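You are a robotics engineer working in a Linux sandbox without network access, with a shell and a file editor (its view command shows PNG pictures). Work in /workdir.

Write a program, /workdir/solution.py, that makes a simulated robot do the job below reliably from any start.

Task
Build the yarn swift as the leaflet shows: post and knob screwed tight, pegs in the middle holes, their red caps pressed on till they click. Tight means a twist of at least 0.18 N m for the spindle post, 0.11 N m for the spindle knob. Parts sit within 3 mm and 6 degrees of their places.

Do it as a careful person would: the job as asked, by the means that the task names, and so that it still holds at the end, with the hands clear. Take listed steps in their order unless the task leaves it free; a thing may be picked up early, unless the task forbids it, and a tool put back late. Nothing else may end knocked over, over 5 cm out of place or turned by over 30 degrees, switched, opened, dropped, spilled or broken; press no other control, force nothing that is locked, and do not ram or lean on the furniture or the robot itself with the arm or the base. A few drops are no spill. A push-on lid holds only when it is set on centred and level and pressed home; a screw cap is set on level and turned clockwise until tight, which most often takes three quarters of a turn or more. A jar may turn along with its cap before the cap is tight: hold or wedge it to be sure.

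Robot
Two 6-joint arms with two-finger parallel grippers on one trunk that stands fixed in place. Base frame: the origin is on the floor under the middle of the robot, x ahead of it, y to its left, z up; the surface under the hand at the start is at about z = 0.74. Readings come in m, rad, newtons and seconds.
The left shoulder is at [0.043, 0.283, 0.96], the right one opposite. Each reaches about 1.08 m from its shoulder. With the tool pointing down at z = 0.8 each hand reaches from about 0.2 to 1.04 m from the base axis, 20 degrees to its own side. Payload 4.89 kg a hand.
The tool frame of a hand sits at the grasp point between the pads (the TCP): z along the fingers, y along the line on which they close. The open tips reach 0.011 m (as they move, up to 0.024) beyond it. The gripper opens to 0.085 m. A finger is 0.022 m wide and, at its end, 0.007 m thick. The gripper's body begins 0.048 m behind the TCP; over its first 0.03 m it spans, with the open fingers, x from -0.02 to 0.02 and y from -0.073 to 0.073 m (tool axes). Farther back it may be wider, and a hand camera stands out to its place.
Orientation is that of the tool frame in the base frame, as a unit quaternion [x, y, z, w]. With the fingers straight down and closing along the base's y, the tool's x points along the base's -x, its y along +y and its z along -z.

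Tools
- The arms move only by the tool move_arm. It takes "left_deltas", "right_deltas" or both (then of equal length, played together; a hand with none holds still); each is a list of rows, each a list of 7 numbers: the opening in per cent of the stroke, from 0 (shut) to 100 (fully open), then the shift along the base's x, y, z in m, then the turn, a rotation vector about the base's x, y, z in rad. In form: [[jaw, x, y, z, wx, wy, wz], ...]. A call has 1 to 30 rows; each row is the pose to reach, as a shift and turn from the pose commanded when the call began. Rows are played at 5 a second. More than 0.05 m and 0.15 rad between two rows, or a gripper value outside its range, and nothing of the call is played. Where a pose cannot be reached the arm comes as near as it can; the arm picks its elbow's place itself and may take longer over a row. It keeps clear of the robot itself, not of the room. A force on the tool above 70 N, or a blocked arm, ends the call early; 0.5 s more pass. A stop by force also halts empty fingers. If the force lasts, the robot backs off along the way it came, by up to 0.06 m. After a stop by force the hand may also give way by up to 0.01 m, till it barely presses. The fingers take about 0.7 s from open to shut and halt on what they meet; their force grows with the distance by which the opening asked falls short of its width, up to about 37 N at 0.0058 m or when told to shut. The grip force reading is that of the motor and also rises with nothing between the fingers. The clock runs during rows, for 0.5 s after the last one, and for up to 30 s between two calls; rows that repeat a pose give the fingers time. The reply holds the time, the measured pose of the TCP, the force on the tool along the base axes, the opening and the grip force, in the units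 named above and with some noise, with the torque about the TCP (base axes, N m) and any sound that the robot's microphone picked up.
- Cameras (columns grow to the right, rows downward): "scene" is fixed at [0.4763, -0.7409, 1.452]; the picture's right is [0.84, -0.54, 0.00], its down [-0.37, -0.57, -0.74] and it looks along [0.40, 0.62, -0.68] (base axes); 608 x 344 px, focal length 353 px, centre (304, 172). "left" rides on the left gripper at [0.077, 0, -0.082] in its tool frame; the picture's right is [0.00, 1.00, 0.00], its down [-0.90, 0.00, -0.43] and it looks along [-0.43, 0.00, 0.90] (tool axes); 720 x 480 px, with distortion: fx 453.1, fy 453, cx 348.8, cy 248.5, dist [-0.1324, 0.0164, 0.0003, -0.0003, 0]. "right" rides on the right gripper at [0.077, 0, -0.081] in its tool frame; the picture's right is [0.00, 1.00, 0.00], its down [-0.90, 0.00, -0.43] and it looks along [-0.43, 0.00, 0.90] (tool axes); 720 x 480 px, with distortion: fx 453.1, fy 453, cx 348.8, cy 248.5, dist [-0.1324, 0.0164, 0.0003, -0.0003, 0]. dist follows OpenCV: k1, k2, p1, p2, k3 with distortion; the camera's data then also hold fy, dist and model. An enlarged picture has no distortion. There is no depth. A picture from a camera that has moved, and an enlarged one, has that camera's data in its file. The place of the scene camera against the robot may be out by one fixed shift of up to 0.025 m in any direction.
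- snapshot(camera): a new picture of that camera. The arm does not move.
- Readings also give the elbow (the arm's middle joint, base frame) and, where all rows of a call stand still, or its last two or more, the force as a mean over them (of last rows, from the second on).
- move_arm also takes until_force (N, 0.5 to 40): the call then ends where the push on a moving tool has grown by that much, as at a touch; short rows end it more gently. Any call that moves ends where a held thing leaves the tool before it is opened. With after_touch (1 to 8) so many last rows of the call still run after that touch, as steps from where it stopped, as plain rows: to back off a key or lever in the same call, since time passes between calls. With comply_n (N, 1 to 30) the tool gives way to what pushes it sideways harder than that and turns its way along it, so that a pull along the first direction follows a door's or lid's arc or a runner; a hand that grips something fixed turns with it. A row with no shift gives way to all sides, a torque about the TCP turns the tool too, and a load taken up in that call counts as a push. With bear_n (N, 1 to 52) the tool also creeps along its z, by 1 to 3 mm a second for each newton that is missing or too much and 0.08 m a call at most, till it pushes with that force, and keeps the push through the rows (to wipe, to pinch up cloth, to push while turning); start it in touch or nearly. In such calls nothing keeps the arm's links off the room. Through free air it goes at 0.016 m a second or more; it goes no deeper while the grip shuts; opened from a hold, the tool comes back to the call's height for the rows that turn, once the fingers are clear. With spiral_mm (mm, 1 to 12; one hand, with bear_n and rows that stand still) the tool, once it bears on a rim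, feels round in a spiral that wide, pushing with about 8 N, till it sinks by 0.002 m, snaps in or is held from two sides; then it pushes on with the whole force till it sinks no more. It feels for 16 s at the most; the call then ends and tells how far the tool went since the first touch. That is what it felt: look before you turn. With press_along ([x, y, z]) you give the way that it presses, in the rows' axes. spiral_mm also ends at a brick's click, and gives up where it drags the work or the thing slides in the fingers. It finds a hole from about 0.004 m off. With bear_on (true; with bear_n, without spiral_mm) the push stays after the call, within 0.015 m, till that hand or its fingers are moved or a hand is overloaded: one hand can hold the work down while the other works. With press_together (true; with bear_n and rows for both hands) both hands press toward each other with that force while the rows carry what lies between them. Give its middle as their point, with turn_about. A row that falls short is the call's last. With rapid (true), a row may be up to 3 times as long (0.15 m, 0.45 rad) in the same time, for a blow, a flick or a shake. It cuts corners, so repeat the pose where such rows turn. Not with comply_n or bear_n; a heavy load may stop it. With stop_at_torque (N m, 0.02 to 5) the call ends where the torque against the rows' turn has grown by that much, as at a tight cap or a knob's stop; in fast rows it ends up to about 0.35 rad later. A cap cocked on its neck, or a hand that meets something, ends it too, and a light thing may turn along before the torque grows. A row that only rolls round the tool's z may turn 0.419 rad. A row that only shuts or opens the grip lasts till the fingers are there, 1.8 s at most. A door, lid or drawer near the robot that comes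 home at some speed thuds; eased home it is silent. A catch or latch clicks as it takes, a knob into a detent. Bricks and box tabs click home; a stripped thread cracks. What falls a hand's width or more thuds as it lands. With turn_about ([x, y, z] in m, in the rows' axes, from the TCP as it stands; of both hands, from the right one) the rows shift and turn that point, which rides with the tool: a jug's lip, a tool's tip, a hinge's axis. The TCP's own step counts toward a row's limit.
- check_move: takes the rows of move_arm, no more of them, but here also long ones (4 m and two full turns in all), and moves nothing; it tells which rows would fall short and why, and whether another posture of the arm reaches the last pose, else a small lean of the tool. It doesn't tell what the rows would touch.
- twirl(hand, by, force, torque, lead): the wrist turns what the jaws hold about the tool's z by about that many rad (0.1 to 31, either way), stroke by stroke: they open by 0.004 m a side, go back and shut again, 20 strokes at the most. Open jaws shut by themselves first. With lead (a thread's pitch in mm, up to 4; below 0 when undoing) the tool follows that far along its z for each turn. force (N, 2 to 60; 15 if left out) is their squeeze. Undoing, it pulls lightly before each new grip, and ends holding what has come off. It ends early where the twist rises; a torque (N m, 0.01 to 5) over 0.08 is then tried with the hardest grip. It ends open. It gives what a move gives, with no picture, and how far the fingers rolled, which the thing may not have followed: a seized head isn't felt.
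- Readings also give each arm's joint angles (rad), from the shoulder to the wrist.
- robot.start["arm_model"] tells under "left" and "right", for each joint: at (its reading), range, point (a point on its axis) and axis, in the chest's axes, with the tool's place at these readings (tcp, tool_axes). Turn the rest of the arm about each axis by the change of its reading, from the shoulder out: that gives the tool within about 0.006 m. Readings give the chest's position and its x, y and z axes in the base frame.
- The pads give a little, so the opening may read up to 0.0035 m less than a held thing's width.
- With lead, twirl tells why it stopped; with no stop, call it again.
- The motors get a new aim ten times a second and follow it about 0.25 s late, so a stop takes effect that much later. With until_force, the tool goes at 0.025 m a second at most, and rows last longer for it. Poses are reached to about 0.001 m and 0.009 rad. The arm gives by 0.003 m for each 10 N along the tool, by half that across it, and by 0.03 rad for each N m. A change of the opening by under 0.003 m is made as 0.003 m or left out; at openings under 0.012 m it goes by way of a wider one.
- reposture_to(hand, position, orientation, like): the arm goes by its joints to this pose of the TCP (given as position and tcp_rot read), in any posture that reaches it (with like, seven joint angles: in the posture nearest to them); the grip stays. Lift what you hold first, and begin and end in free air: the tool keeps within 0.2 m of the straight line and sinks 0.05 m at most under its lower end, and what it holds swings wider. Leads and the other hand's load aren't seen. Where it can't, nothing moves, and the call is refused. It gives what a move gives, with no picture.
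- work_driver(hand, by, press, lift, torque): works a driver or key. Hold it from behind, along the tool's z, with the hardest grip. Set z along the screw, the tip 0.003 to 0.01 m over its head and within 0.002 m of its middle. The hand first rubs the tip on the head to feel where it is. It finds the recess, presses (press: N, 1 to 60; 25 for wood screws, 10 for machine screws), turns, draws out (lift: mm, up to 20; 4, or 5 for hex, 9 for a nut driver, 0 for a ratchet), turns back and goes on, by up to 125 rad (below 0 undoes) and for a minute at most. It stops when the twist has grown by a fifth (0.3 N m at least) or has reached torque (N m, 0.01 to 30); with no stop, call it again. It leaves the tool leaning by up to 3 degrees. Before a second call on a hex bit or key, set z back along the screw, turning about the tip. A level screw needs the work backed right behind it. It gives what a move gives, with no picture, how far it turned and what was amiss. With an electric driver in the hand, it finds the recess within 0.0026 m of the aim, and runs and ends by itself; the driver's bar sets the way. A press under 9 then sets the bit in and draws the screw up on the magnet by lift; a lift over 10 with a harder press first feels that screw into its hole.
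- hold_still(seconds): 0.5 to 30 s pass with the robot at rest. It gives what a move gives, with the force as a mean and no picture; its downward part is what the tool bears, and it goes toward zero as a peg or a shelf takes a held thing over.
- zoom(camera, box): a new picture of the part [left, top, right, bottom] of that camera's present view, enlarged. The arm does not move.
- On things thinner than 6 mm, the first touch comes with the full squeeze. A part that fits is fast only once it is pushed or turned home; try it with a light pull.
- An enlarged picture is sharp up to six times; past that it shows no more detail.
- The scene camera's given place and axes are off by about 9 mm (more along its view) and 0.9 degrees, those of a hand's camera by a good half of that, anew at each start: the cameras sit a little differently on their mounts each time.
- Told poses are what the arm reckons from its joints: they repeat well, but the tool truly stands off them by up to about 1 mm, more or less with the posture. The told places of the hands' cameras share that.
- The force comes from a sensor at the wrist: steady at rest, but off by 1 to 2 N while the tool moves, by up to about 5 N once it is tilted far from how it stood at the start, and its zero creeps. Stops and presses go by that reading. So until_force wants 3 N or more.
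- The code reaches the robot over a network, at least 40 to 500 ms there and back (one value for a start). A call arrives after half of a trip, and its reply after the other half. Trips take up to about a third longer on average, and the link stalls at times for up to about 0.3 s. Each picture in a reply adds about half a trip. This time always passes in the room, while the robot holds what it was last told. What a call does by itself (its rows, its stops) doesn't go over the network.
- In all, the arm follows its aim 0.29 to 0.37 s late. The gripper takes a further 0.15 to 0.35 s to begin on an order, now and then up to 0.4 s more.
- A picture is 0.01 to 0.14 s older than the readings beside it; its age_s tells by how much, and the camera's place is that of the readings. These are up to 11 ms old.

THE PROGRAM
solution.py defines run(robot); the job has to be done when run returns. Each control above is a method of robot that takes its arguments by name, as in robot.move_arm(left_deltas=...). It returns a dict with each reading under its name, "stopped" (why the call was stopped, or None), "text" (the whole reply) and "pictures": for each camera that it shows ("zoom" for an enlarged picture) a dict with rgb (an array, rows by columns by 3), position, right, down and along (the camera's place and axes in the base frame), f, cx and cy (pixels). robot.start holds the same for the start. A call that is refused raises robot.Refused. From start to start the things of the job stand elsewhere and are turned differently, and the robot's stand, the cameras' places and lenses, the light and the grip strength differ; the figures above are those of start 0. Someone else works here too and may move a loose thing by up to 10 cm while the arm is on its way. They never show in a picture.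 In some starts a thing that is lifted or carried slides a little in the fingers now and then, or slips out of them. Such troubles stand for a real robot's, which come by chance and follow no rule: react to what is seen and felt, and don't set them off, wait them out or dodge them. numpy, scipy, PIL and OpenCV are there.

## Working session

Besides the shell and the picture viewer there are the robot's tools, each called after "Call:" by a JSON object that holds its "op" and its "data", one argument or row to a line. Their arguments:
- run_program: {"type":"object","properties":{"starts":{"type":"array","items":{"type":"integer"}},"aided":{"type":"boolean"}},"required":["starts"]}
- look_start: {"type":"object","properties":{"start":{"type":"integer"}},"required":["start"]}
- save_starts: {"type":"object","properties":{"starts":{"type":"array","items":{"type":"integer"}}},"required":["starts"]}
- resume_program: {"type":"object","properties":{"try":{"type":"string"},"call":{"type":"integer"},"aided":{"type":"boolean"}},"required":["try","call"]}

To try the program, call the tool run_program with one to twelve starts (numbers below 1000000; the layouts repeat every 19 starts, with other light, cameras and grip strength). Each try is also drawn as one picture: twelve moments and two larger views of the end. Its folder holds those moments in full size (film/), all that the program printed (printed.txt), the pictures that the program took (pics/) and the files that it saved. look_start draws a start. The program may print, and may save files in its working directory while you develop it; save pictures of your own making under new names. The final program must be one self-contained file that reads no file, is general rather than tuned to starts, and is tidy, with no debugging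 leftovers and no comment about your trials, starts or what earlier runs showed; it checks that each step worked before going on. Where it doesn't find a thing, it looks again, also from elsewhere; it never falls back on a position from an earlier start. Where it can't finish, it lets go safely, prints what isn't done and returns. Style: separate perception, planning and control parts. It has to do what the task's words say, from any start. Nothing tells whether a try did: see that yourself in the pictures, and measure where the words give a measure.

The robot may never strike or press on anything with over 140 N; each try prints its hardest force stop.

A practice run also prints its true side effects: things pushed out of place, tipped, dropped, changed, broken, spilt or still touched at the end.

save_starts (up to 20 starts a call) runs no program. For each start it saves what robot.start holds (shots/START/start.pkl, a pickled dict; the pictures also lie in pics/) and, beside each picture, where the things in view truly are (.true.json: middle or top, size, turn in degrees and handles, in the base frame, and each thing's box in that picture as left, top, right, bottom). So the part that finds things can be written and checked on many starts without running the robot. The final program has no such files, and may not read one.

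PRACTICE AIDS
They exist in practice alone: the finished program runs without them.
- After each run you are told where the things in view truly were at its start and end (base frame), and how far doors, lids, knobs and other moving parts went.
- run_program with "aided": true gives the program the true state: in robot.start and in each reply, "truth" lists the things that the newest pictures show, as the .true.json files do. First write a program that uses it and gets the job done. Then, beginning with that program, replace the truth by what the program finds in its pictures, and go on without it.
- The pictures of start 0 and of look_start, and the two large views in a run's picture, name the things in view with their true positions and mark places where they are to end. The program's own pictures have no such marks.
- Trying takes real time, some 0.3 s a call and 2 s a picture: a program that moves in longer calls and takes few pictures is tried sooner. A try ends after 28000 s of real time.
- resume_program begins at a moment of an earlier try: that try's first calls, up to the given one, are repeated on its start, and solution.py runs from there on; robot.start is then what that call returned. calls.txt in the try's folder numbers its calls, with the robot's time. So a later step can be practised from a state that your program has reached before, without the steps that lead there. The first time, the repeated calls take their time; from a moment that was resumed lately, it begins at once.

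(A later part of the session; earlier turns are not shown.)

```bash
cd /workdir; sed -n 480,950p src/c_planning.py
```

```text
            return
        if share_in_sight(hover_over(arm, tool, HOVER), points, room.solids) < in_sight:
            continue
        load = placed_spheres(part.kind, inverse(grasp.tool)) if lifted else np.empty((0, 4))
        cost += descent_cost(arm, room, tool, grasp.opening, HOVER, load)
        if cost < np.inf:
            yield cost, arm, grasp


def best_goal(arm, room, grasp, goals, rise):
    """The cost and pose of the best of the goals for a part in this grasp; goals come with costs of their own."""
    options = [(posture_cost(arm, goal @ grasp.tool) + cost, goal) for goal, cost in goals]
    best = (np.inf, None)
    for cost, goal in sorted(options, key=lambda option: option[0])[:16]:
        if cost >= best[0] - 0.1:
            break
        tool = shifted(goal @ grasp.tool, UP * grasp.drop)
        cost += descent_cost(arm, room, tool, grasp.width + RELEASE_PLAY, rise)
        best = min(best, (cost, goal), key=lambda option: option[0])
    return best


@dataclass
class Move:
    """One part goes to a goal: into a seat, or without one to another place on the table."""
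    part: Part
    arm: Arm
    grasp: Grasp
    goal: np.ndarray
    cost: float
    seat: Seat = None
    drag: list = None       # the part's poses on its way, where it is not lifted
    partner: "Move" = None      # what the other hand does: press at the same time, or take the part over


def cheapest(moves):
    return min((move for move in moves if move is not None and move.cost < np.inf),
               key=lambda move: move.cost, default=None)


def plan_move(options, room, part, goals, rise, seat=None):
    """The best move that joins one of the ways to take a part with one of the goals, or None."""
    best, since = None, 0
    for cost, arm, grasp in options:
        if best is None or cost < best.cost - 0.2:
            placing, goal = best_goal(arm, room, grasp, goals, rise)
            best = cheapest([best, Move(part, arm, grasp, goal, cost + placing, seat)])
        since += best is not None
        if since > 40:
            break
    return best


# --------------------------------------------------------------------------------------
# Choosing the next move
# --------------------------------------------------------------------------------------

WALLS = [box((0.2, -1.0, 0.5), (1.6, -0.82, 2.0)), box((1.38, -1.0, 0.5), (1.6, 1.0, 2.0))]


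def stretch(arm, point, reach=0.86):
    """How far a point lies beyond the arm's easy reach with the fingers down."""
    return max(0.0, np.linalg.norm(point[:2] - arm.shoulder[:2]) - reach)


def seat_spheres(seats, site):
    return np.vstack([placed_spheres(seat.kind, site @ seat.place) for seat in seats])


@dataclass
class Planner:
    """Decides from the scene what to move next, with which arm and to where."""

    scene: Scene
    arms: list
    failed: list = field(default_factory=list)      # the tool's poses in grasps that have led to trouble
    spared: list = field(default_factory=list)      # solids in which nothing may be put down

    def room(self, without=(), more=()):
        return Room(self.scene.solids(without) + WALLS + list(more), self.scene.table_edge, self.failed)

    def seat_for(self, part):
        return next(seat for seat in self.scene.seats if seat.kind == part.kind and seat.part is None)

    def built_before(self, seat, rotor):
        """The solids of all that has yet to be built before a seat has its turn, for a pose of the swift's arms."""
        earlier = self.scene.seats[:self.scene.seats.index(seat)]
        return [solid for other in earlier if other.part is None
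                for solid in Part(other.kind, (rotor if other.turns else self.scene.base) @ other.place).solids()]

    def supposing(self, offset=np.zeros(3), angle=0.0):
        """A planner for a copy of the scene in which the swift is shifted and its arms are turned."""
        scene = copy.deepcopy(self.scene)
        scene.move_swift(shifted(scene.base, offset), shifted(scene.rotor @ upright(0, 0, 0, angle), offset))
        return replace(self, scene=scene)

    def site_cost(self, site, overhang=-0.01):
        """How hard it is for the hands to reach a swift at a pose; its foot may pass the table's edge by an overhang."""
        if seat_spheres(self.scene.seats[:2], site)[:, 0].min() < self.scene.table_edge - overhang:
            return np.inf
        peg_arm = min(self.arms, key=lambda arm: np.linalg.norm(arm.shoulder - self.scene.one("rack").frame[:3, 3]))
        holes = sorted(to_world(site, HOLE_PLACES), key=lambda hole: -hole[1])
        return 12 * (sum(stretch(arm, site[:3, 3]) for arm in self.arms) + max(stretch(peg_arm, hole) for hole in holes)
                     + max(stretch(arm, hole, 0.84) for arm, hole in zip(np.repeat(self.arms, 2), holes)))

    def choose_site(self):
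        """The pose of the swift: in easy reach, clear of what is fixed, with few parts in the way."""
        scene = self.scene
        bars = [seat for seat in scene.seats if seat.kind in BARS]
        movable = [part for part in scene.in_state("loose") if part.kind not in ("washer", "peg")]
        fixed = scene.solids(movable)
        best = (np.inf, None)
        for x, y, yaw in itertools.product(np.arange(0.11, 0.2, 0.015) + scene.table_edge, np.arange(-0.12, 0.11, 0.02),
                                           np.radians([30, 45, 60, 120, 135, 150])):
            site = upright(x, y, yaw=yaw)
            cost = self.site_cost(site)
            if cost < best[0]:
                cost += 40 * (0.07 - clearance(seat_spheres(bars, site), fixed, 0.07))
                cost += 0.25 * sum(clearance(seat_spheres(bars[:2], site), part.solids()) < 0.025
                                   for part in movable if part.kind != "lower base")
                best = min(best, (cost, site), key=lambda option: option[0])
        return best[1]

    def to_seat(self, part, seat, options=None, room=None):
        """The best way to put a part into a seat, or None; options are the ways to take it."""
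        room = room or self.room([part])
        options = options or picks(self.arms, room, part, grasps_to_seat(part))
        place = shifted(self.scene.place_of(seat), UP * (8 * MM if part.kind == "washer" else 0))
        goals = [(twin, flat_distance(part.frame, place)) for twin in twins(part.kind, place)]
        return plan_move(options, room, part, goals, seat.entry + 0.02, seat)

    def handy_at(self, part, frame):
        """Tell whether a part could go from this pose into its seat when its turn comes."""
        seat, there = self.seat_for(part), Part(part.kind, frame)
        room = self.room([part], self.built_before(seat, self.scene.rotor))
        if stands(there) or part.kind == "peg":
            options = itertools.islice(picks(self.arms, room, there, grasps_to_seat(there)), 40)
            return any(self.to_seat(there, seat, [option], room) for option in options)
        options = itertools.islice(picks(self.arms, room, there, from_above(toppled_grasps(there))), 10)
        goals = [(twin, 0.0) for twin in twins(part.kind, upright(*frame[:2, 3]))]
        return any(plan_move([option], room, there, goals, HOVER) for option in options)

    def keep_off(self, part):
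        """What a part that is put by has to keep away from: the other things and the swift's ground."""
        bar = box((-ARM_LENGTH / 2, -BASE_WIDTH / 2, 0), (ARM_LENGTH / 2, BASE_WIDTH / 2, 0.1))
        ground = [bar.placed(site @ upright(0, 0, 0, yaw))
                  for site in (self.scene.base, self.scene.site) for yaw in (0, np.pi / 2)]
        return self.scene.solids([part]) + ground + self.spared

    def free_spots(self, part, poses_at, options):
        """Poses to put a part by in, with their costs, the best first; poses_at gives those for an x and y."""
        solids, edge, arms = self.keep_off(part), self.scene.table_edge, {arm for _, arm, _ in options}
        spots = []
        for x, y in itertools.product(np.arange(edge + 0.04, 0.96, 0.03), np.arange(-0.66, 0.7, 0.03)):
            reach = min(stretch(arm, np.array([x, y])) for arm in arms)
            for frame in poses_at(x, y) if reach < 0.02 else []:
                spheres = placed_spheres(part.kind, frame)
                margin = spheres[:, 0].min() - edge
                gap = clearance(spheres, solids, 0.06) if margin > 0.015 else 0
                if gap > 0.02:
                    distance = np.linalg.norm((x, y) - part.frame[:2, 3])
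                    spots.append((frame, 2 * distance + 30 * reach + 25 * (0.06 - gap) + 8 * max(0, 0.07 - margin)))
        return sorted(spots, key=lambda spot: spot[1])

    def to_spot(self, part, options, spots):
        """The best way to lift a part to one of some spots from which it can be taken further, or None."""
        handy = (spot for spot in spots[:150] if self.handy_at(part, spot[0]))
        while some := list(itertools.islice(handy, 6)):
            goals = [(twin, cost) for frame, cost in some for twin in twins(part.kind, frame)]
            if move := plan_move(options, self.room([part]), part, goals, HOVER):
                return move
        return None

    def put_by(self, part, options=None):
        """The best way to lift a part to a handier place, or None; one that cannot be stood up is laid on its side."""
        def standing(x, y):
            return [upright(x, y, yaw=yaw) for yaw in (np.arange(6) * np.pi / 6 if part.kind in BARS else [0.0])]

        def on_its_side(x, y):
            return [resting(part.kind, x, y, yaw, np.pi / 2) for yaw in np.arange(8) * np.pi / 4]

        def ways(grasps):
            return options or list(itertools.islice(picks(self.arms, self.room([part]), part, grasps), 60))

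        move, grasps = None, grasps_to_table(part)
        if righting := ways(from_above(grasps)):
            holes = [(hole, 0.0) for hole in self.scene.stores("peg")]
            move = self.to_spot(part, righting, holes if part.kind == "peg" else self.free_spots(part, standing, righting))
        if move is None and not stands(part) and part.kind not in BARS and (turning := ways(grasps)):
            move = self.to_spot(part, turning, self.free_spots(part, on_its_side, turning))
        return move

    def put_back(self, arm, part, grasp):
        """A way to get a held part out of the hand: to where it came from, or to some free place; or None."""
        options, goals = [(0.0, arm, grasp)], [(twin, 0.0) for twin in twins(part.kind, part.origin)]
        return plan_move(options, self.room(), part, goals, HOVER) or self.put_by(part, options)

    def drag(self, part):
        """The shortest way to pull a bar over the table to a handier place, or None."""
        room, solids = self.room([part]), self.keep_off(part)
        options = list(itertools.islice(picks(self.arms, room, part, grasps_to_drag(part), lifted=False), 12))
        least = min(0.008, clearance(placed_spheres(part.kind, part.frame), room.solids) - MM)
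        shifts = itertools.product((0.04, 0.07, 0.11, 0.16, 0.22), (0, 0.25, -0.25, 0.5, -0.5), np.arange(12) * np.pi / 6)
        for length, yaw, direction in sorted(shifts, key=lambda shift: shift[0] + 0.15 * abs(shift[1])) if options else []:
            goal = shifted(part.frame @ upright(0, 0, 0, yaw), length * heading(direction))
            way, spheres = line_between(part.frame, goal, 0.015, 0.06), placed_spheres(part.kind, goal)
            if (spheres[:, 0].min() < self.scene.table_edge - 0.02 or clearance(spheres, solids) < 0.025
                    or any(clearance(placed_spheres(part.kind, frame), room.solids) < least for frame in way)
                    or not self.handy_at(part, goal)):
                continue
            for cost, arm, grasp in options:
                if free_way(arm, room, grasp, way):
                    return Move(part, arm, grasp, goal, cost, drag=way)
        return None

    def nudge(self, part):
        """The shortest way to push a part with shut fingers to where there is room to take it, or None."""
        room, spheres = self.room([part]), placed_spheres(part.kind, part.frame)
        axis = long_axis(part.kind, part.frame)
        directions = np.arctan2(axis[1], axis[0]) + np.pi / 8 * np.array([0, 8, *range(1, 8), *range(9, 16)])
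        for length, direction in itertools.product((0.04, 0.07, 0.11), directions):
            offset = length * heading(direction)
            if (any(runs_into(spheres, offset, [solid], 2 * MM) for solid in room.solids)
                    or (spheres[:, 0] + offset[0]).min() < self.scene.table_edge + 0.03):
                continue
            way = line_between(part.frame, shifted(part.frame, (length + 0.012) * heading(direction)), 0.015)
            options = itertools.islice(picks(self.arms, room, part, pushes(part, direction), lifted=False), 8)
            cost, arm, grasp = next((option for option in options if free_way(option[1], room, option[2], way)), [None] * 3)
            if grasp is not None and self.would_free(part, push=offset):
                return Move(part, arm, grasp, way[-1], cost, drag=way)
        return None

    def ways_to_take_over(self, part, giver, grasp):
        """Poses in which one hand can hold a bar up for the other, each with the other's arm and grasp."""
        taker = next(arm for arm in self.arms if arm is not giver)
        held_up = [pose((x, 0, 1.1), turn(UP, yaw) @ turn((0, 1, 0), pitch)) for x in (0.55, 0.65)
                   for yaw in np.arange(12) * np.pi / 6 for pitch in (1.2, -1.2, np.pi / 2, -np.pi / 2, 1.95, -1.95)]
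        options = [(posture_cost(giver, frame @ grasp.tool), frame) for frame in held_up]
        options = [(cost + posture_cost(taker, frame @ second.tool) + second.cost, frame, second)
                   for cost, frame in options if cost < 1.2
                   for second in upright_grasps(part.kind, (0.6, -0.6), BAR_OFFSETS)[::-1] if second.opening > second.width + 0.012]
        for cost, frame, second in sorted((option for option in options if option[0] < np.inf), key=lambda option: option[0]):
            giving, taking = frame @ grasp.tool, frame @ second.tool
            room, bar = self.room([part]), placed_spheres(part.kind, frame)
            if clearance(bar, room.solids) < 0.02 or path_cost(giver, room, [giving, drawn_back(giving)], grasp.opening) > 0:
                continue
            bodies = [arm_as_solids(giver, giver.posture(tool), grasp.opening) for tool in (giving, drawn_back(giving))]
            if (path_cost(taker, self.room([part], sum(bodies, [])), [taking, drawn_back(taking)], second.opening) == 0
                    and clearance(bar, link_solids(giver, giver.posture(giving)) + link_solids(taker, taker.posture(taking))) > 0.015):
                yield frame, taker, second

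    def hand_over(self, part):
        """The way to turn an overturned bar up by passing it from hand to hand, or None."""
        tried = []
        for cost, arm, grasp in itertools.islice(picks(self.arms, self.room([part]), part, toppled_grasps(part)), 30):
            for frame, taker, second in itertools.islice(self.ways_to_take_over(part, arm, grasp), 2):
                if (taker, second) not in tried and (partner := self.put_by(part, [(0.0, taker, second)])):
                    return Move(part, arm, grasp, frame, cost, partner=partner)
                tried.append((taker, second))
        return None

    def shift(self, part):
        if part.kind not in BARS:
            return self.put_by(part)
        if part.frame[2, 2] < 0.7:
            return self.hand_over(part)
        return self.put_by(part) or (self.drag(part) if stands(part) else None)

    def arms_at(self, rotor):
        """The solids of all that turns on the spindle, for a pose of the swift's arms."""
        return [solid for seat in self.scene.built(True) for solid in Part(seat.kind, rotor @ seat.place).solids()]

    def spin(self, angle):
        """A way to nudge the swift's arms round with open fingers astride one of them, or None."""
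        seats = self.scene.built(True)
        parts = [seat.part for seat in seats]
        rotors = turns_of(self.scene.rotor, 0, angle)
        around = self.scene.solids(self.scene.in_state("built"))
        if any(clearance(seat_spheres(seats, rotor), around) < 5 * MM for rotor in rotors[1:]):
            return None
        after = self.room(parts, self.arms_at(rotors[-1]))
        for radius, seat in itertools.product((0.185, 0.075), seats[:2]):
            grasps = upright_grasps(seat.kind, TILTS, (radius, -radius))
            for cost, arm, grasp in picks(self.arms, self.room([seat.part]), seat.part, grasps, lifted=False):
                beyond = angle + np.sign(angle) * (grasp.opening - grasp.width) / 2 / (radius + FINGER_HALF_WIDTH)
                way = [rotor @ seat.place for rotor in turns_of(self.scene.rotor, 0, beyond) + rotors[-1:]]
                tools = drag_tools(grasp, way)
                if (path_cost(arm, self.room(parts), tools, grasp.opening)
                        + descent_cost(arm, after, tools[-1], grasp.opening, HOVER) < np.inf):
                    return Move(seat.part, arm, grasp, way[-1], cost, seat, way)
        return None

    def align_arms(self, allowed):
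        """The move that turns the swift's arms back over its foot, or None."""
        askew = wrap(yaw_of(self.scene.rotor) - yaw_of(self.scene.base), np.pi)
        return self.spin(np.clip(-askew, -0.8, 0.8)) if abs(askew) > allowed else None

    def swift_spheres(self):
        return np.vstack([placed_spheres(part.kind, part.frame) for part in self.scene.in_state("built")])

    def in_the_way(self, offset):
        """The things that the swift would meet on a shift over the table."""
        spheres = self.swift_spheres()
        return [part for part in self.scene.in_state("loose") + self.scene.in_state("fixed")
                if runs_into(spheres, offset, part.solids(), 8 * MM)]

    def tow(self, offset):
        """The next move for shifting the whole swift, or None: of a thing in its way, or of the swift itself.

        It is pulled by the uppermost part that is fast on its axis.
        """
        built, met = self.scene.in_state("built"), self.in_the_way(offset)
        if (any(part.state == "fixed" for part in met)
                or runs_into(self.swift_spheres(), offset, self.room(self.scene.parts).solids, 0.02)):
            return None
        if met:
            spared = [solid.placed(pose(offset)) for part in built for solid in part.solids()]
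            moves = [replace(self, spared=spared).shift(part) for part in met]
            return moves[0] if all(moves) else None
        seat = [seat for seat in self.scene.built(False) if seat.fast and seat.kind not in ("washer", "spacer")][-1]
        way = line_between(seat.part.frame, shifted(seat.part.frame, offset), 0.015)
        options = picks(self.arms, self.room([seat.part]), seat.part, grasps_to_tow(seat.part), lifted=False, in_sight=0)
        for cost, arm, grasp in itertools.islice(options, 20):
            if free_way(arm, self.room(built), grasp, way):
                return Move(seat.part, arm, grasp, way[-1], cost, seat, way)
        return None

    def offsets_aside(self, lengths):
        """Shifts of the swift; those that are short, meet nothing and keep it in reach come first."""
        offsets = [length * heading(i * np.pi / 8) for length in lengths for i in range(16) if self.scene.built(False)]
        costs = [self.site_cost(shifted(self.scene.base, offset), 0.03) + 10 * np.linalg.norm(offset)
                 + len(self.in_the_way(offset)) for offset in offsets]
        return [offsets[i] for i in np.argsort(costs) if costs[i] < np.inf]

    def way_home(self):
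        """A move toward getting a swift that stands aside back to its site, or None."""
        offset = (self.scene.site - self.scene.base)[:3, 3]
        if np.linalg.norm(offset) < 0.03 or not self.scene.built(False):
            return None
        home = self.supposing(offset)
        for part, same in zip(self.scene.parts, home.scene.parts):
            if part.state == "loose" and home.covered(same) and not self.covered(part):
                return self.shift(part)
        return self.tow(offset)

    def covered(self, part, rotor=None):
        """Tell whether the swift would keep the hands from a part when its turn comes, with its arms at a pose."""
        rotor = self.scene.rotor if rotor is None else rotor
        coming = self.built_before(self.seat_for(part), rotor)
        room = self.room([part] + [seat.part for seat in self.scene.built(True)], coming + self.arms_at(rotor))
        return not any(picks(self.arms, room, part, grasps_to_table(part)))

    def would_free(self, part, push=np.zeros(3), **change):
        """Tell whether a part could be taken after a push, a shift of the swift or a turn of its arms."""
        then = self.supposing(**change)
        same = then.scene.parts[self.scene.parts.index(part)]
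        same.frame = shifted(same.frame, push)
        return bool(then.to_seat(same, then.seat_for(same)) or then.shift(same))

    def ways_to_free(self, part):
        """Moves that make a part handier, the simplest first; None stands for one that cannot be made."""
        yield self.shift(part)
        angles = (0.0, 0.4, -0.75, -0.4, 0.75) if self.scene.built(True) else ()
        for angle in sorted(angles, key=abs)[1:]:
            if self.would_free(part, angle=angle):
                yield self.spin(angle)
        spheres = placed_spheres(part.kind, part.frame)
        gaps = [(clearance(spheres, other.solids(), 0.1), other) for other in self.scene.in_state("loose")
                if other is not part and other.kind != "washer" and not (other.kind == "peg" and stands(other))]
        near = [pair for pair in sorted(gaps, key=lambda pair: pair[0]) if pair[0] < 0.1]
        for gap, other in near:
            yield replace(self, spared=[solid.grown(gap) for solid in part.solids()]).shift(other)
        if self.scene.built(False) and clearance(self.swift_spheres(), part.solids(), 0.1) < 0.1:
            for offset in self.offsets_aside((0.045, 0.07, 0.10)):
                if part not in self.in_the_way(offset) and any(self.would_free(part, offset=offset, angle=angle)
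                                                               for angle in angles[::2] or [0.0]):
                    yield self.tow(offset)
        yield self.nudge(part)
        yield from (self.nudge(other) for gap, other in near if gap < 0.02)

    def free_up(self, part):
        if move := next(filter(None, self.ways_to_free(part)), None):
            return move
        raise Trouble(f"there is no way to take the {part.kind}")

    def uncover(self, kind):
        """The move that pulls the swift aside from whatever leans on it or lies under it."""
        at_home = flat_distance(self.scene.base, self.scene.site) < 0.03
        for offset in self.offsets_aside((0.07, 0.10)) if at_home else ():
            if move := self.tow(offset):
                return move
        raise Trouble(f"a {kind} is missing")

    def clear_ground(self, seat):
        """A move that has to come before a seat is filled, or None.

        The foot needs its ground, the arms must not cover what is still needed, and they have to
        stand over the foot so that it bears the push on the caps.
        """
        scene = self.scene
        loose = [part for part in scene.in_state("loose") if part.kind != seat.kind or part.kind not in BARS]
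        if seat in scene.seats[:2]:
            foot = seat_spheres([other for other in scene.seats[:2] if other.part is None], scene.base)
            for part in loose:
                if clearance(foot, part.solids()) < 0.02:
                    return self.free_up(part)
        askew = wrap(yaw_of(scene.rotor) - yaw_of(scene.base), np.pi)
        if seat.kind == "lower arm" or abs(askew) > 0.2:
            for part in loose:
                if part.kind not in BARS and self.covered(part, scene.base) and (move := self.shift(part)):
                    return move
        if seat.kind not in ("peg", "cap"):
            return None
        return self.align_arms(0.2 if any(other.kind == "peg" for other in scene.built(True)) else 0.045)

    def ways_to(self, seat, arms, obstacles=()):
        """Moves that bring a hand to the part that sits in a seat, the easiest first."""
        room = self.room([seat.part], obstacles)
        for cost, arm, grasp in picks(arms, room, seat.part, grasps_to_seat(seat.part), lifted=False):
            yield Move(seat.part, arm, grasp, seat.part.frame, cost, seat)

    def pressing(self, seat):
        """The move that presses a cap and the opposite one with both hands, which keeps the arms level; or None."""
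        opposite = max(self.scene.steps[-1], key=lambda other: flat_distance(other.place, seat.place))
        left, right = sorted((seat, opposite), key=lambda one: -one.part.frame[1, 3])
        for move in itertools.islice(self.ways_to(left, self.arms[:1]), 20):
            tool = move.grasp.at(left.part.frame)
            taken = [solid.grown(0.025) for stop in (tool, hover_over(move.arm, tool, HOVER))
                     for solid in arm_as_solids(move.arm, move.arm.posture(stop), move.grasp.opening)]
            if partner := next(self.ways_to(right, self.arms[1:], taken), None):
                return replace(move, partner=partner)
        return None

    def fastening(self, seat):
        """The move that screws down or presses home what already sits in a seat."""
        move = (self.pressing(seat) or self.way_home()) if seat.kind == "cap" else None
        if move := move or next(self.ways_to(seat, self.arms), None) or self.way_home():
            return move
        raise Trouble(f"there is no way to get at the {seat.kind}")

    def next_move(self):
        """The move that takes the job on, or None when it is done."""
        unfinished = self.scene.open_seats()
        if not unfinished:
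            return self.align_arms(0.075)
        seats = [seat for seat in unfinished if seat.part is None]
        if not seats:
            return self.fastening(min(unfinished, key=lambda seat: seat.presses))
        parts = [part for part in self.scene.all_of(seats[0].kind) if part.state == "loose"]
        if not parts:
            return self.uncover(seats[0].kind)
        return (self.clear_ground(seats[0]) or cheapest(self.to_seat(part, seat) for part in parts for seat in seats)
                or self.way_home() or self.free_up(parts[0]))


def free_way(arm, room, grasp, way):
    """Tell whether a hand can take a part along a way over the table and leave it at the end."""
    tools = drag_tools(grasp, way)
    return (path_cost(arm, room, tools, grasp.width)
            + descent_cost(arm, room, tools[-1], min(grasp.opening, grasp.width + RELEASE_PLAY), HOVER) < np.inf)


def turns_of(frame, start, end):
    """A frame turned about its own z from one angle to another, in small steps."""
    return [frame @ upright(0, 0, 0, yaw) for yaw in np.linspace(start, end, int(abs(end - start) / 0.04) + 2)]


def drag_tools(grasp, way):
    """The tool's poses that take a bar along a way over the table; a lean is given up bit by bit."""
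    tip = change_between(np.eye(4), grasp.tip)
    return [frame @ changed(np.eye(4), tip * share) @ grasp.tool for frame, share in zip(way, np.linspace(1, 0, len(way)))]
```

```bash
cd /workdir; sed -n 330,706p src/b_perception.py
```

```text
    paper = convex_cover(covered & cv2.dilate(broad, np.ones((9, 9), np.uint8)), 2000)
    if not paper.any():
        return None
    contour = cv2.findContours(paper.astype(np.uint8), cv2.RETR_EXTERNAL, cv2.CHAIN_APPROX_NONE)[0][0]
    corners = cv2.approxPolyDP(contour, 4, True)[:, 0]
    corners = top.points[corners[:, 1], corners[:, 0]]
    sides = [(a, b) for a, b in zip(corners, np.roll(corners, 1, 0)) if abs(a[1] - b[1]) > max(abs(a[0] - b[0]), 0.15)]
    if not sides:
        return None
    a, b = min(sides, key=lambda side: side[0][0] + side[1][0])
    half = np.linalg.norm(b - a) / 2 + 0.015
    yaw = wrap(np.arctan2(b[1] - a[1], b[0] - a[0]) - np.pi / 2, np.pi)
    return box((0, -half, -0.15), (0.2, half, 0.32)).placed(pose((a + b) / 2, turn(UP, yaw) @ turn((0, 1, 0), 0.4)))


def find_washers(views):
    """Rough poses of the two washers on their holder."""
    top = TopView(views)
    frames = []
    for _ in range(2):
        score, x, y, _ = top.best_place([BRASS], 0.028, None)
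        if score > 0.2:
            frames.append(upright(x, y, TABLE_Z + HOLDER_SEAT))
            top.erase([cylinder(0.03, 0, 0.01).placed(frames[-1])], 0)
    return frames


def notch_evidence(views, kind, frame, obstacles):
    """How strongly edges run across the top of a bar where an open notch would have them."""
    _, width, height, notch = BARS[kind]
    marks = Shape([], [(np.array([x, -width / 3, height]), np.array([x, width / 3, height]))
                       for x in (-notch / 2, notch / 2)])
    strengths = [0.0]
    for view in views:
        points, pixels, normals = visible_edges(view, [(marks, np.eye(4))], frame, obstacles)
        if len(points) >= 4:
            across = pixels[:, None] + normals[:, None] * np.arange(-2, 2.1, 0.5)[:, None]
            strengths.append(view.edge_strength(across, normals).max(1).mean())
    return max(strengths)


def resting_poses(kind, x, y, yaw):
    """The ways in which a part can rest on the table at a place, the usual one first; yaw is where a long one points."""
    if kind in BARS:
        rolls = (0, np.pi / 2, -np.pi / 2, np.pi) + (2.62, -2.62) * (kind == "lower base")
        return [resting(kind, x, y, yaw, roll=roll) for roll in rolls]
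    if kind == "peg":
        return [resting(kind, x, y, yaw + turned + off, np.pi / 2) for off in (0, -0.08, 0.08) for turned in (0, np.pi)]
    poses = [upright(x, y)]
    if kind in ("knob", "cap"):
        poses.append(resting(kind, x, y, pitch=np.pi))
    pitches = {"washer": (), "cap": (np.pi / 4, np.pi / 2, 1.94, 2.48)}.get(kind, (np.pi / 2,))
    return poses + [resting(kind, x, y, angle, pitch) for pitch in pitches for angle in np.arange(36) * np.pi / 18]


def propped_poses(kind, x, y, yaw):
    """The ways in which a part can lean or lie on other things at a place."""
    flat, leaning = resting_poses(kind, x, y, yaw)[:4 if kind in BARS else 2 if kind == "peg" else 1], []
    if kind in BARS:
        leaning = [resting(kind, x, y, yaw, side * pitch, roll * np.pi / 2)
                   for side in (-1, 1) for pitch in (0.07, 0.14, 0.22, 0.32) for roll in range(4)]
        leaning += [resting(kind, x, y, yaw, roll=roll) for roll in (0.3, 0.6, -0.3, -0.6)]
    elif kind == "peg":
        leaning = [resting(kind, x, y, yaw + turned, np.pi / 2 + side * pitch)
                   for turned in (0, np.pi) for pitch in (0.16, 0.23, 0.32, 0.45) for side in (-1, 1)]
    return leaning + [shifted(frame, UP * height) for frame in flat for height in (HOLDER_SIZE[2], RACK_SIZE[2])]


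def fit_resting(views, kind, x, y, yaw, obstacles):
    """Fit a part near a place to pictures from several sides, trying less usual poses while it fits poorly.

    A cap is too round to tell its attitude from afar.
    """
    poses = resting_poses(kind, x, y, yaw)
    fit = fit_likeliest(views, alone(kind), poses[:1], LEVEL, 0.012, ON_TABLE, obstacles)
    for guesses, spread, enough, gain in ((poses[1:], ON_TABLE, 0.5 if kind == "cap" else 0.75, 0.03),
                                          (propped_poses(kind, x, y, yaw), PROPPED, 0.6, 0.13)):
        if guesses and fit.support < enough:
            other = fit_likeliest(views, alone(kind), guesses, LEVEL, 0.018 if kind in BARS else 0.012, spread, obstacles)
            note("  other pose", kind, fit.support, fit.count, other.support, other.count, other.frame[:3, 3], other.frame[2, :3])
            fit = other if other.beats(fit, gain) else fit
    note(" found?", kind, fit.frame[:3, 3], fit.frame[2, :3], fit.support, fit.count)
    return fit


def find_bars(top, views, kinds, obstacles):
    """Find those of a pair of bars that are named in kinds: a dict of their poses."""
    if not kinds:
        return {}
    frames = []
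    for _ in kinds:
        score, x, y, yaw = top.best_place(MATERIALS[kinds[0]], *BARS[kinds[0]][:2])
        if score > 0.3:
            frames.append(fit_shape(views, alone(kinds[0]), upright(x, y, yaw=yaw), ON_TABLE, obstacles, reach=8 * MM).frame)
            top.erase(Part(kinds[0], frames[-1]).solids(), 7 * MM)
    frames.sort(key=lambda frame: -notch_evidence(views, kinds[0], frame, obstacles))
    if len(frames) < len(kinds):
        return {}
    return {kind: fit_resting(views, kind, *frame[:2, 3], yaw_of(frame), obstacles).frame
            for kind, frame in zip(kinds, frames)}


def find_rack(views, obstacles):
    """The pose of the peg rack, or None."""
    top = TopView(views, obstacles)
    score, x, y, yaw = top.best_place([GREY], *RACK_SIZE[:2])
    if score < 0.15:
        return None
    members = alone("rack") + [(SHAPES["peg"], seat) for seat in rack_seats(np.eye(4))]
    return fit_shape(views, members, upright(x, y, yaw=yaw), (0.02, 0.01, 0, 0, 0, 0.1), obstacles, search=0.025, reach=5 * MM).frame


PALE = [LIGHT_WOOD, WHITE, GREY, OTHER]
MATERIALS = {"lower base": [DARK_WOOD], "upper base": [DARK_WOOD], "lower arm": PALE[:2], "upper arm": PALE[:2],
             "cap": [RED], "washer": [BRASS], "knob": [DARK_WOOD], "spacer": [WHITE], "peg": PALE, "post": PALE}
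# The length and width of the patch by which a small part shows from above; no width stands for a disc.
PATCHES = {"cap": (0.024, None), "washer": (0.028, None), "knob": (0.031, None), "spacer": (0.036, None),
           "peg": (0.085, 0.016), "post": (0.036, None)}


def find_small(top, views, kind, obstacles):
    """The pose of one more small part of this kind on the table, or None."""
    for _ in range(3):
        score, x, y, yaw = top.best_place(MATERIALS[kind], *PATCHES[kind])
        if score < 0.2:
            break
        note(" small", kind, score)
        fit = fit_resting(views, kind, x, y, yaw, obstacles)
        if (fit.support > 0.5 and fit.count > 120) if kind == "peg" else (fit.support > 0.4 and fit.count > 30):
            top.erase(Part(kind, fit.frame).solids(), 7 * MM)
            return fit.frame
        top.erase([cylinder(0.015, 0, 0.01).placed(upright(x, y))], 6 * MM)
    return None


# --------------------------------------------------------------------------------------
# Keeping the scene up to date
# --------------------------------------------------------------------------------------

def find_fixtures(scene, views, washers):
    """Enter the table, the leaflet, the washers on their holder and the pegs in their rack."""
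    scene.table_edge, scene.leaflet = find_table_edge(views), find_leaflet(views)
    scene.holder_seats = washers
    for part, frame in zip(scene.all_of("washer"), washers):
        part.settle(frame)
    scene.one("holder").settle(upright(*(washers[0] + washers[1])[:2, 3] / 2), "fixed")
    rack = scene.one("rack")
    rack.settle(find_rack(views, scene.solids()), "fixed")
    for part, frame in zip(scene.all_of("peg"), [] if rack.frame is None else rack_seats(rack.frame)):
        part.settle(frame)


def shows(scene, views, kind, frame, without):
    """Fit a part near a pose; give the pose found, or None where the pictures speak against it."""
    fit = fit_shape(views, alone(kind), frame, ON_TABLE, scene.solids(without))
    note("  check", kind, (fit.frame - frame)[:3, 3] * 1000, fit.support, fit.count)
    if fit.count < 20:
        return frame
    return fit.frame if fit.support > 0.4 else None


def surely_shows(scene, views, kind, frame):
    """Tell whether both the edges and the colour in the pictures put a part at a pose."""
    solids = scene.solids()
    fit = fit_shape(views, alone(kind), frame, ON_TABLE, solids)
    body = max(SHAPES[kind].solids, key=lambda solid: solid.half.prod())
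    points = to_world(frame @ body.frame, [body.half * (0.6 * heading(angle) + 0.4 * UP) for angle in range(6)])
    labels = [view.materials()[y, x] for view in views
              for x, y in np.rint(view.project(points[view.sees(points, solids)])).astype(int)]
    note("  there?", kind, fit.support, fit.count, np.isin(labels, MATERIALS[kind]).sum(), len(labels))
    return fit.support > 0.45 and np.isin(labels, MATERIALS[kind]).sum() > 0.5 * len(labels)


def find_on_table(scene, views):
    known = scene.solids()
    top = TopView(views, known)
    top.erase([scene.leaflet] if scene.leaflet else [], 0.035)
    top.erase(scene.one("holder").solids(), 5 * MM)
    for kinds in (list(BARS)[:2], list(BARS)[2:]):
        lost = [kind for kind in kinds if scene.one(kind).state == "lost"]
        for kind, frame in find_bars(top, views, lost, known).items():
            scene.one(kind).settle(frame)
    for kind in PATCHES:
        for part in scene.all_of(kind):
            if part.state == "lost":
                part.settle(find_small(top, views, kind, known))


def find_lost(scene, views):
    """Look for lost parts in their rack or on their holder, all over the table, and in their seats."""
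    for part in scene.in_state("lost"):
        for frame in scene.stores(part.kind):
            if part.state == "lost" and surely_shows(scene, views, part.kind, frame):
                part.settle(frame)
    if scene.in_state("lost"):
        find_on_table(scene, views)
    for part in scene.in_state("lost") if scene.built(False) else ():
        for seat in scene.open_seats():
            if (part.state == "lost" and seat.kind == part.kind and seat.part is None
                    and surely_shows(scene, views, part.kind, scene.place_of(seat))):
                scene.fill(seat, part)


def members_of(seats):
    return [(SHAPES[seat.kind], seat.place) for seat in seats]


def fit_cross(views, seats, frame, spread, obstacles):
    """Fit the swift's foot or its arms near a pose; where that fits poorly, try all other turns too."""
    fit = fit_shape(views, members_of(seats), frame, spread, obstacles, reach=4 * MM)
    if fit.support > 0.7 or fit.count < 100:
        return fit
    period = np.pi if len(seats) == 1 else np.pi / 2
    guesses = [frame @ upright(0, 0, 0, yaw) for yaw in np.arange(-period / 2, period / 2, 0.04)]
    scores = [search_shift(views, members_of(seats[:2]), guess, obstacles, LEVEL, 4 * MM, 5)[1] for guess in guesses]
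    turned = fit_shape(views, members_of(seats), guesses[np.argmax(scores)], spread, obstacles, reach=6 * MM)
    return turned if turned.support > fit.support + 0.03 else fit


def refit_swift(scene, views, load=()):
    """Follow turns and small shifts of the swift's foot and arms; tell whether the pictures agree with it."""
    agrees = True
    for turns in (False, True):
        seats = scene.built(turns)
        if not seats:
            scene.move_swift(scene.base, scene.base)
            continue
        frame = scene.rotor if turns else scene.base
        others = scene.solids([seat.part for seat in seats]) + list(load)
        fit = fit_cross(views, seats, frame, (MM, MM, 0, 0, 0, 0.1) if turns else ON_TABLE, others)
        note("swift", turns, (fit.frame - frame)[:3, 3] * 1000, wrap(yaw_of(fit.frame) - yaw_of(frame)), fit.support, fit.count)
        if fit.support < 0.4 or fit.count < 100:
            agrees &= fit.count < 100
        elif turns:
            scene.move_swift(scene.base, fit.frame)
        else:
            scene.move_swift(fit.frame, shifted(scene.rotor, (fit.frame - frame)[:3, 3]))
    return agrees


def find_swift(scene, views):
    """Find the swift again after it was shoved."""
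    seats = scene.built(False)
    if len(seats) == 1:
        scene.vacate(seats[0])
        return
    others = scene.solids(scene.in_state("built"))
    _, x, y, yaw = TopView(views, others).best_place([DARK_WOOD], BASE_LENGTH, BASE_WIDTH)
    guesses = [scene.base, upright(x, y, yaw=yaw_of(scene.base) + wrap(yaw - yaw_of(scene.base), np.pi / 2))]
    base = fit_likeliest(views, members_of(seats[:2]), guesses, LEVEL, 0.015, ON_TABLE, others).frame
    scene.move_swift(base, base @ inverse(scene.base) @ scene.rotor)
    refit_swift(scene, views)


def update_scene(scene, views):
    """Bring the scene up to date from wide pictures of the whole table."""
    if scene.built(False) and not refit_swift(scene, views):
        find_swift(scene, views)
    on_axis = [seat for seat in scene.seats if seat.part is not None and seat.kind not in ("peg", "cap")]
    on_arms = [seat for seat in scene.seats if seat.part is not None and seat.kind in ("peg", "cap")]
    for seat in on_arms or on_axis[-1:]:
        if shows(scene, views, seat.kind, seat.part.frame, [seat.part]) is None:
            scene.vacate(seat)
    for part in scene.in_state("loose"):
        frame = shows(scene, views, part.kind, part.frame, [part])
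        if frame is None or flat_distance(frame, part.frame) > 2 * MM:
            part.settle(frame)
    find_lost(scene, views)


def locate_part(scene, views, part):
    """The pose of a part from close by, or None where it is not there; one on the table may prove to be toppled."""
    others = scene.solids([part])
    fit = fit_shape(views, alone(part.kind), part.frame, ON_TABLE, others, search=6 * MM, reach=2 * MM)
    note("inspect", part.kind, (fit.frame - part.frame)[:3, 3] * 1000, fit.support, fit.count)
    on_table = SHAPES[part.kind].bottom(part.frame) < TABLE_Z + 2 * MM
    if part.state == "loose" and on_table and fit.support < (0.9 if part.kind == "cap" else 0.75 if part.kind in BARS else 0.6):
        axis = long_axis(part.kind, part.frame)
        x, y, _ = to_world(part.frame, body_middle(part.kind))
        guesses = resting_poses(part.kind, x, y, np.arctan2(axis[1], axis[0]))
        guesses += [shifted(fit.frame, axis * step) for step in np.arange(-7, 8) * 0.015 if part.kind in BARS]
        other = fit_likeliest(views, alone(part.kind), guesses, LEVEL, 8 * MM, ON_TABLE, others)
        note("  or", other.frame[2, :3], other.support, other.count)
        fit = other if other.support > 0.6 and other.beats(fit, 0.08) else fit
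    return fit.frame if fit.support > 0.45 else None


def locate_load(views, part, tool, pads, obstacles=()):
    """The pose of a held part, which may have slid down or swung between the pads; None where it is not seen.

    One picture tells little of a small part's distance, so that is left alone while the part sits firm.
    """
    axes, long = tool[:3, :3], part.kind in BARS or part.kind in ("peg", "post")
    spread = (2 * MM, MM, 0, 0, 0.005 * long, 0.01)
    firm = fit_shape(views, alone(part.kind), part.frame, spread, obstacles, axes, reach=2 * MM)
    note("in hand", part.kind, change_between(part.frame, firm.frame) @ np.kron(np.eye(2), axes) * 1000, firm.support, firm.count)
    aside = abs(to_local(tool, firm.frame[:3, 3])[0] - to_local(tool, part.frame[:3, 3])[0])
    if firm.support > (0.9 if long else 0.7) and aside < 1.3 * MM:
        return firm.frame
    swings = np.arange(-0.6, 0.61, 0.05) if part.kind in BARS else np.arange(-0.2, 0.21, 0.1) * (part.kind != "cap")
    guesses = [pose(pads, turn(axes[:, 1], swing)) @ shifted(part.frame, -pads - 5 * MM * UP) for swing in swings]
    directions = np.array([UP, axes[:, 0] * (0.3 if long else 0.05)])
    spread = ((2 if long else 0.4) * MM, MM, 5 * MM, 0, 0.1 * (part.kind != "cap"), 0.01)
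    slid = fit_likeliest(views, alone(part.kind), guesses, directions, 0.01, spread, obstacles, axes)
    note("   slid?", change_between(part.frame, slid.frame) @ np.kron(np.eye(2), axes) * 1000, slid.support, slid.count)
    risen = to_world(slid.frame, to_local(part.frame, pads))[2] - pads[2] > 1.5 * MM
    best = slid if slid.support > firm.support + (0.25 if risen else 0.08 if long else -0.03) else firm
    note("   SLID" if best is slid else "   firm")
    return best.frame if best.support > 0.5 else None


def mouth_of(scene, seat):
    """The point at which a part first meets the swift."""
    return scene.place_of(seat)[:3, 3] + UP * (0 if seat.kind == "peg" else seat.entry - 5 * MM)


def locate_seat(scene, view, seat, load):
    """The pose that a part has to take, from a close picture of what it goes onto; None where that has gone."""
    place, spread = scene.place_of(seat), (2 * MM, 2 * MM, 0, 0, 0, 0)
    if seat.kind in ("upper base", "post"):
        target = scene.one("lower base")
    elif seat.kind == "peg":
        arms = [scene.one("lower arm"), scene.one("upper arm")]
        target = min(arms, key=lambda arm: abs(to_local(arm.frame, place[:3, 3])[1]))
        spread = (2 * MM, 2 * MM, MM, 0, 0, 0.01)
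    elif seat.kind == "cap":
        target = min(scene.all_of("peg"), key=lambda peg: flat_distance(peg.frame, place))
        spread = (3 * MM, 3 * MM, MM, 0.02, 0.02, 0)
    else:
        target = scene.one("post")
    members = [(STUD if seat.kind == "post" else SHAPES[target.kind], inverse(place) @ target.frame)]
    fit = fit_shape([view], members, place, spread, scene.solids([target]) + load, search=3 * MM, reach=1.5 * MM)
    note("seat", seat.kind, (fit.frame - place)[:3, 3] * 1000, fit.support, fit.count)
    if fit.count < 15 and seat.kind not in ("peg", "cap"):
        return place
    return pose(fit.frame[:3, 3], place[:3, :3]) if fit.support > 0.4 else None


# --------------------------------------------------------------------------------------
# Calibrating a hand's camera
# --------------------------------------------------------------------------------------

def calibrate(views, washers, mount):
    """Find how a camera truly sits on its hand, from several views of the two washers.

    Gives the mount, the washers' poses and the share of their edges that agree with both.
    """
    values = np.concatenate([mount, *[frame[:3, 3] for frame in washers]])
    expected = np.concatenate([np.zeros(6), values[6:]])
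    spread = np.array([6 * MM] * 3 + [0.01] * 3 + [0.02, 0.02, 0.001] * 2)
    support = 0.0
    for search, tolerance in ((28 * MM, 0.5 * MM), (8 * MM, 0.3 * MM), (3 * MM, 0.2 * MM), (MM, 0.1 * MM)):
        matches, count = [], 1
        pair = [(SHAPES["washer"], pose(position)) for position in values[6:].reshape(2, 3)]
        for view, i in itertools.product(views, (0, 1)):
            view.mount_on(values)
            frame = search_shift([view], pair, np.eye(4), (), LEVEL, search)[0] @ pair[i][1]
            fit = fit_shape([view], alone("washer"), frame, (0.02, 0.02, 0.01, 0, 0, 0), search=search / 5)
            points, pixels, normals = visible_edges(view, alone("washer"), fit.frame, ())
            count += len(points)
            if fit.support > 0.4 and len(points) > 30:
                scale = view.pixels_per_metre(to_world(fit.frame, points))
                offsets, found = match_edges(view, pixels, normals, np.maximum(0.7 * MM * scale, 2.0))
                edges = pixels + normals * offsets[:, None]
                matches.append((view, i, points[found], edges[found], normals[found], scale[found]))

        def errors(values):
            rows = []
            for view, i, points, edges, normals, scale in matches:
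                view.mount_on(values)
                pixels = view.project(points + values[6 + 3 * i:9 + 3 * i])
                rows.append(((edges - pixels) * normals).sum(1) / scale / tolerance)
            return np.concatenate(rows + [(values - expected) / spread])

        values = least_squares(errors, values, loss="soft_l1", x_scale=spread).x
        support = float((np.abs(errors(values)[:-12]) * tolerance < 0.5 * MM).sum() / count)
    return values[:6], [pose(values[6:9]), pose(values[9:12])], support
```

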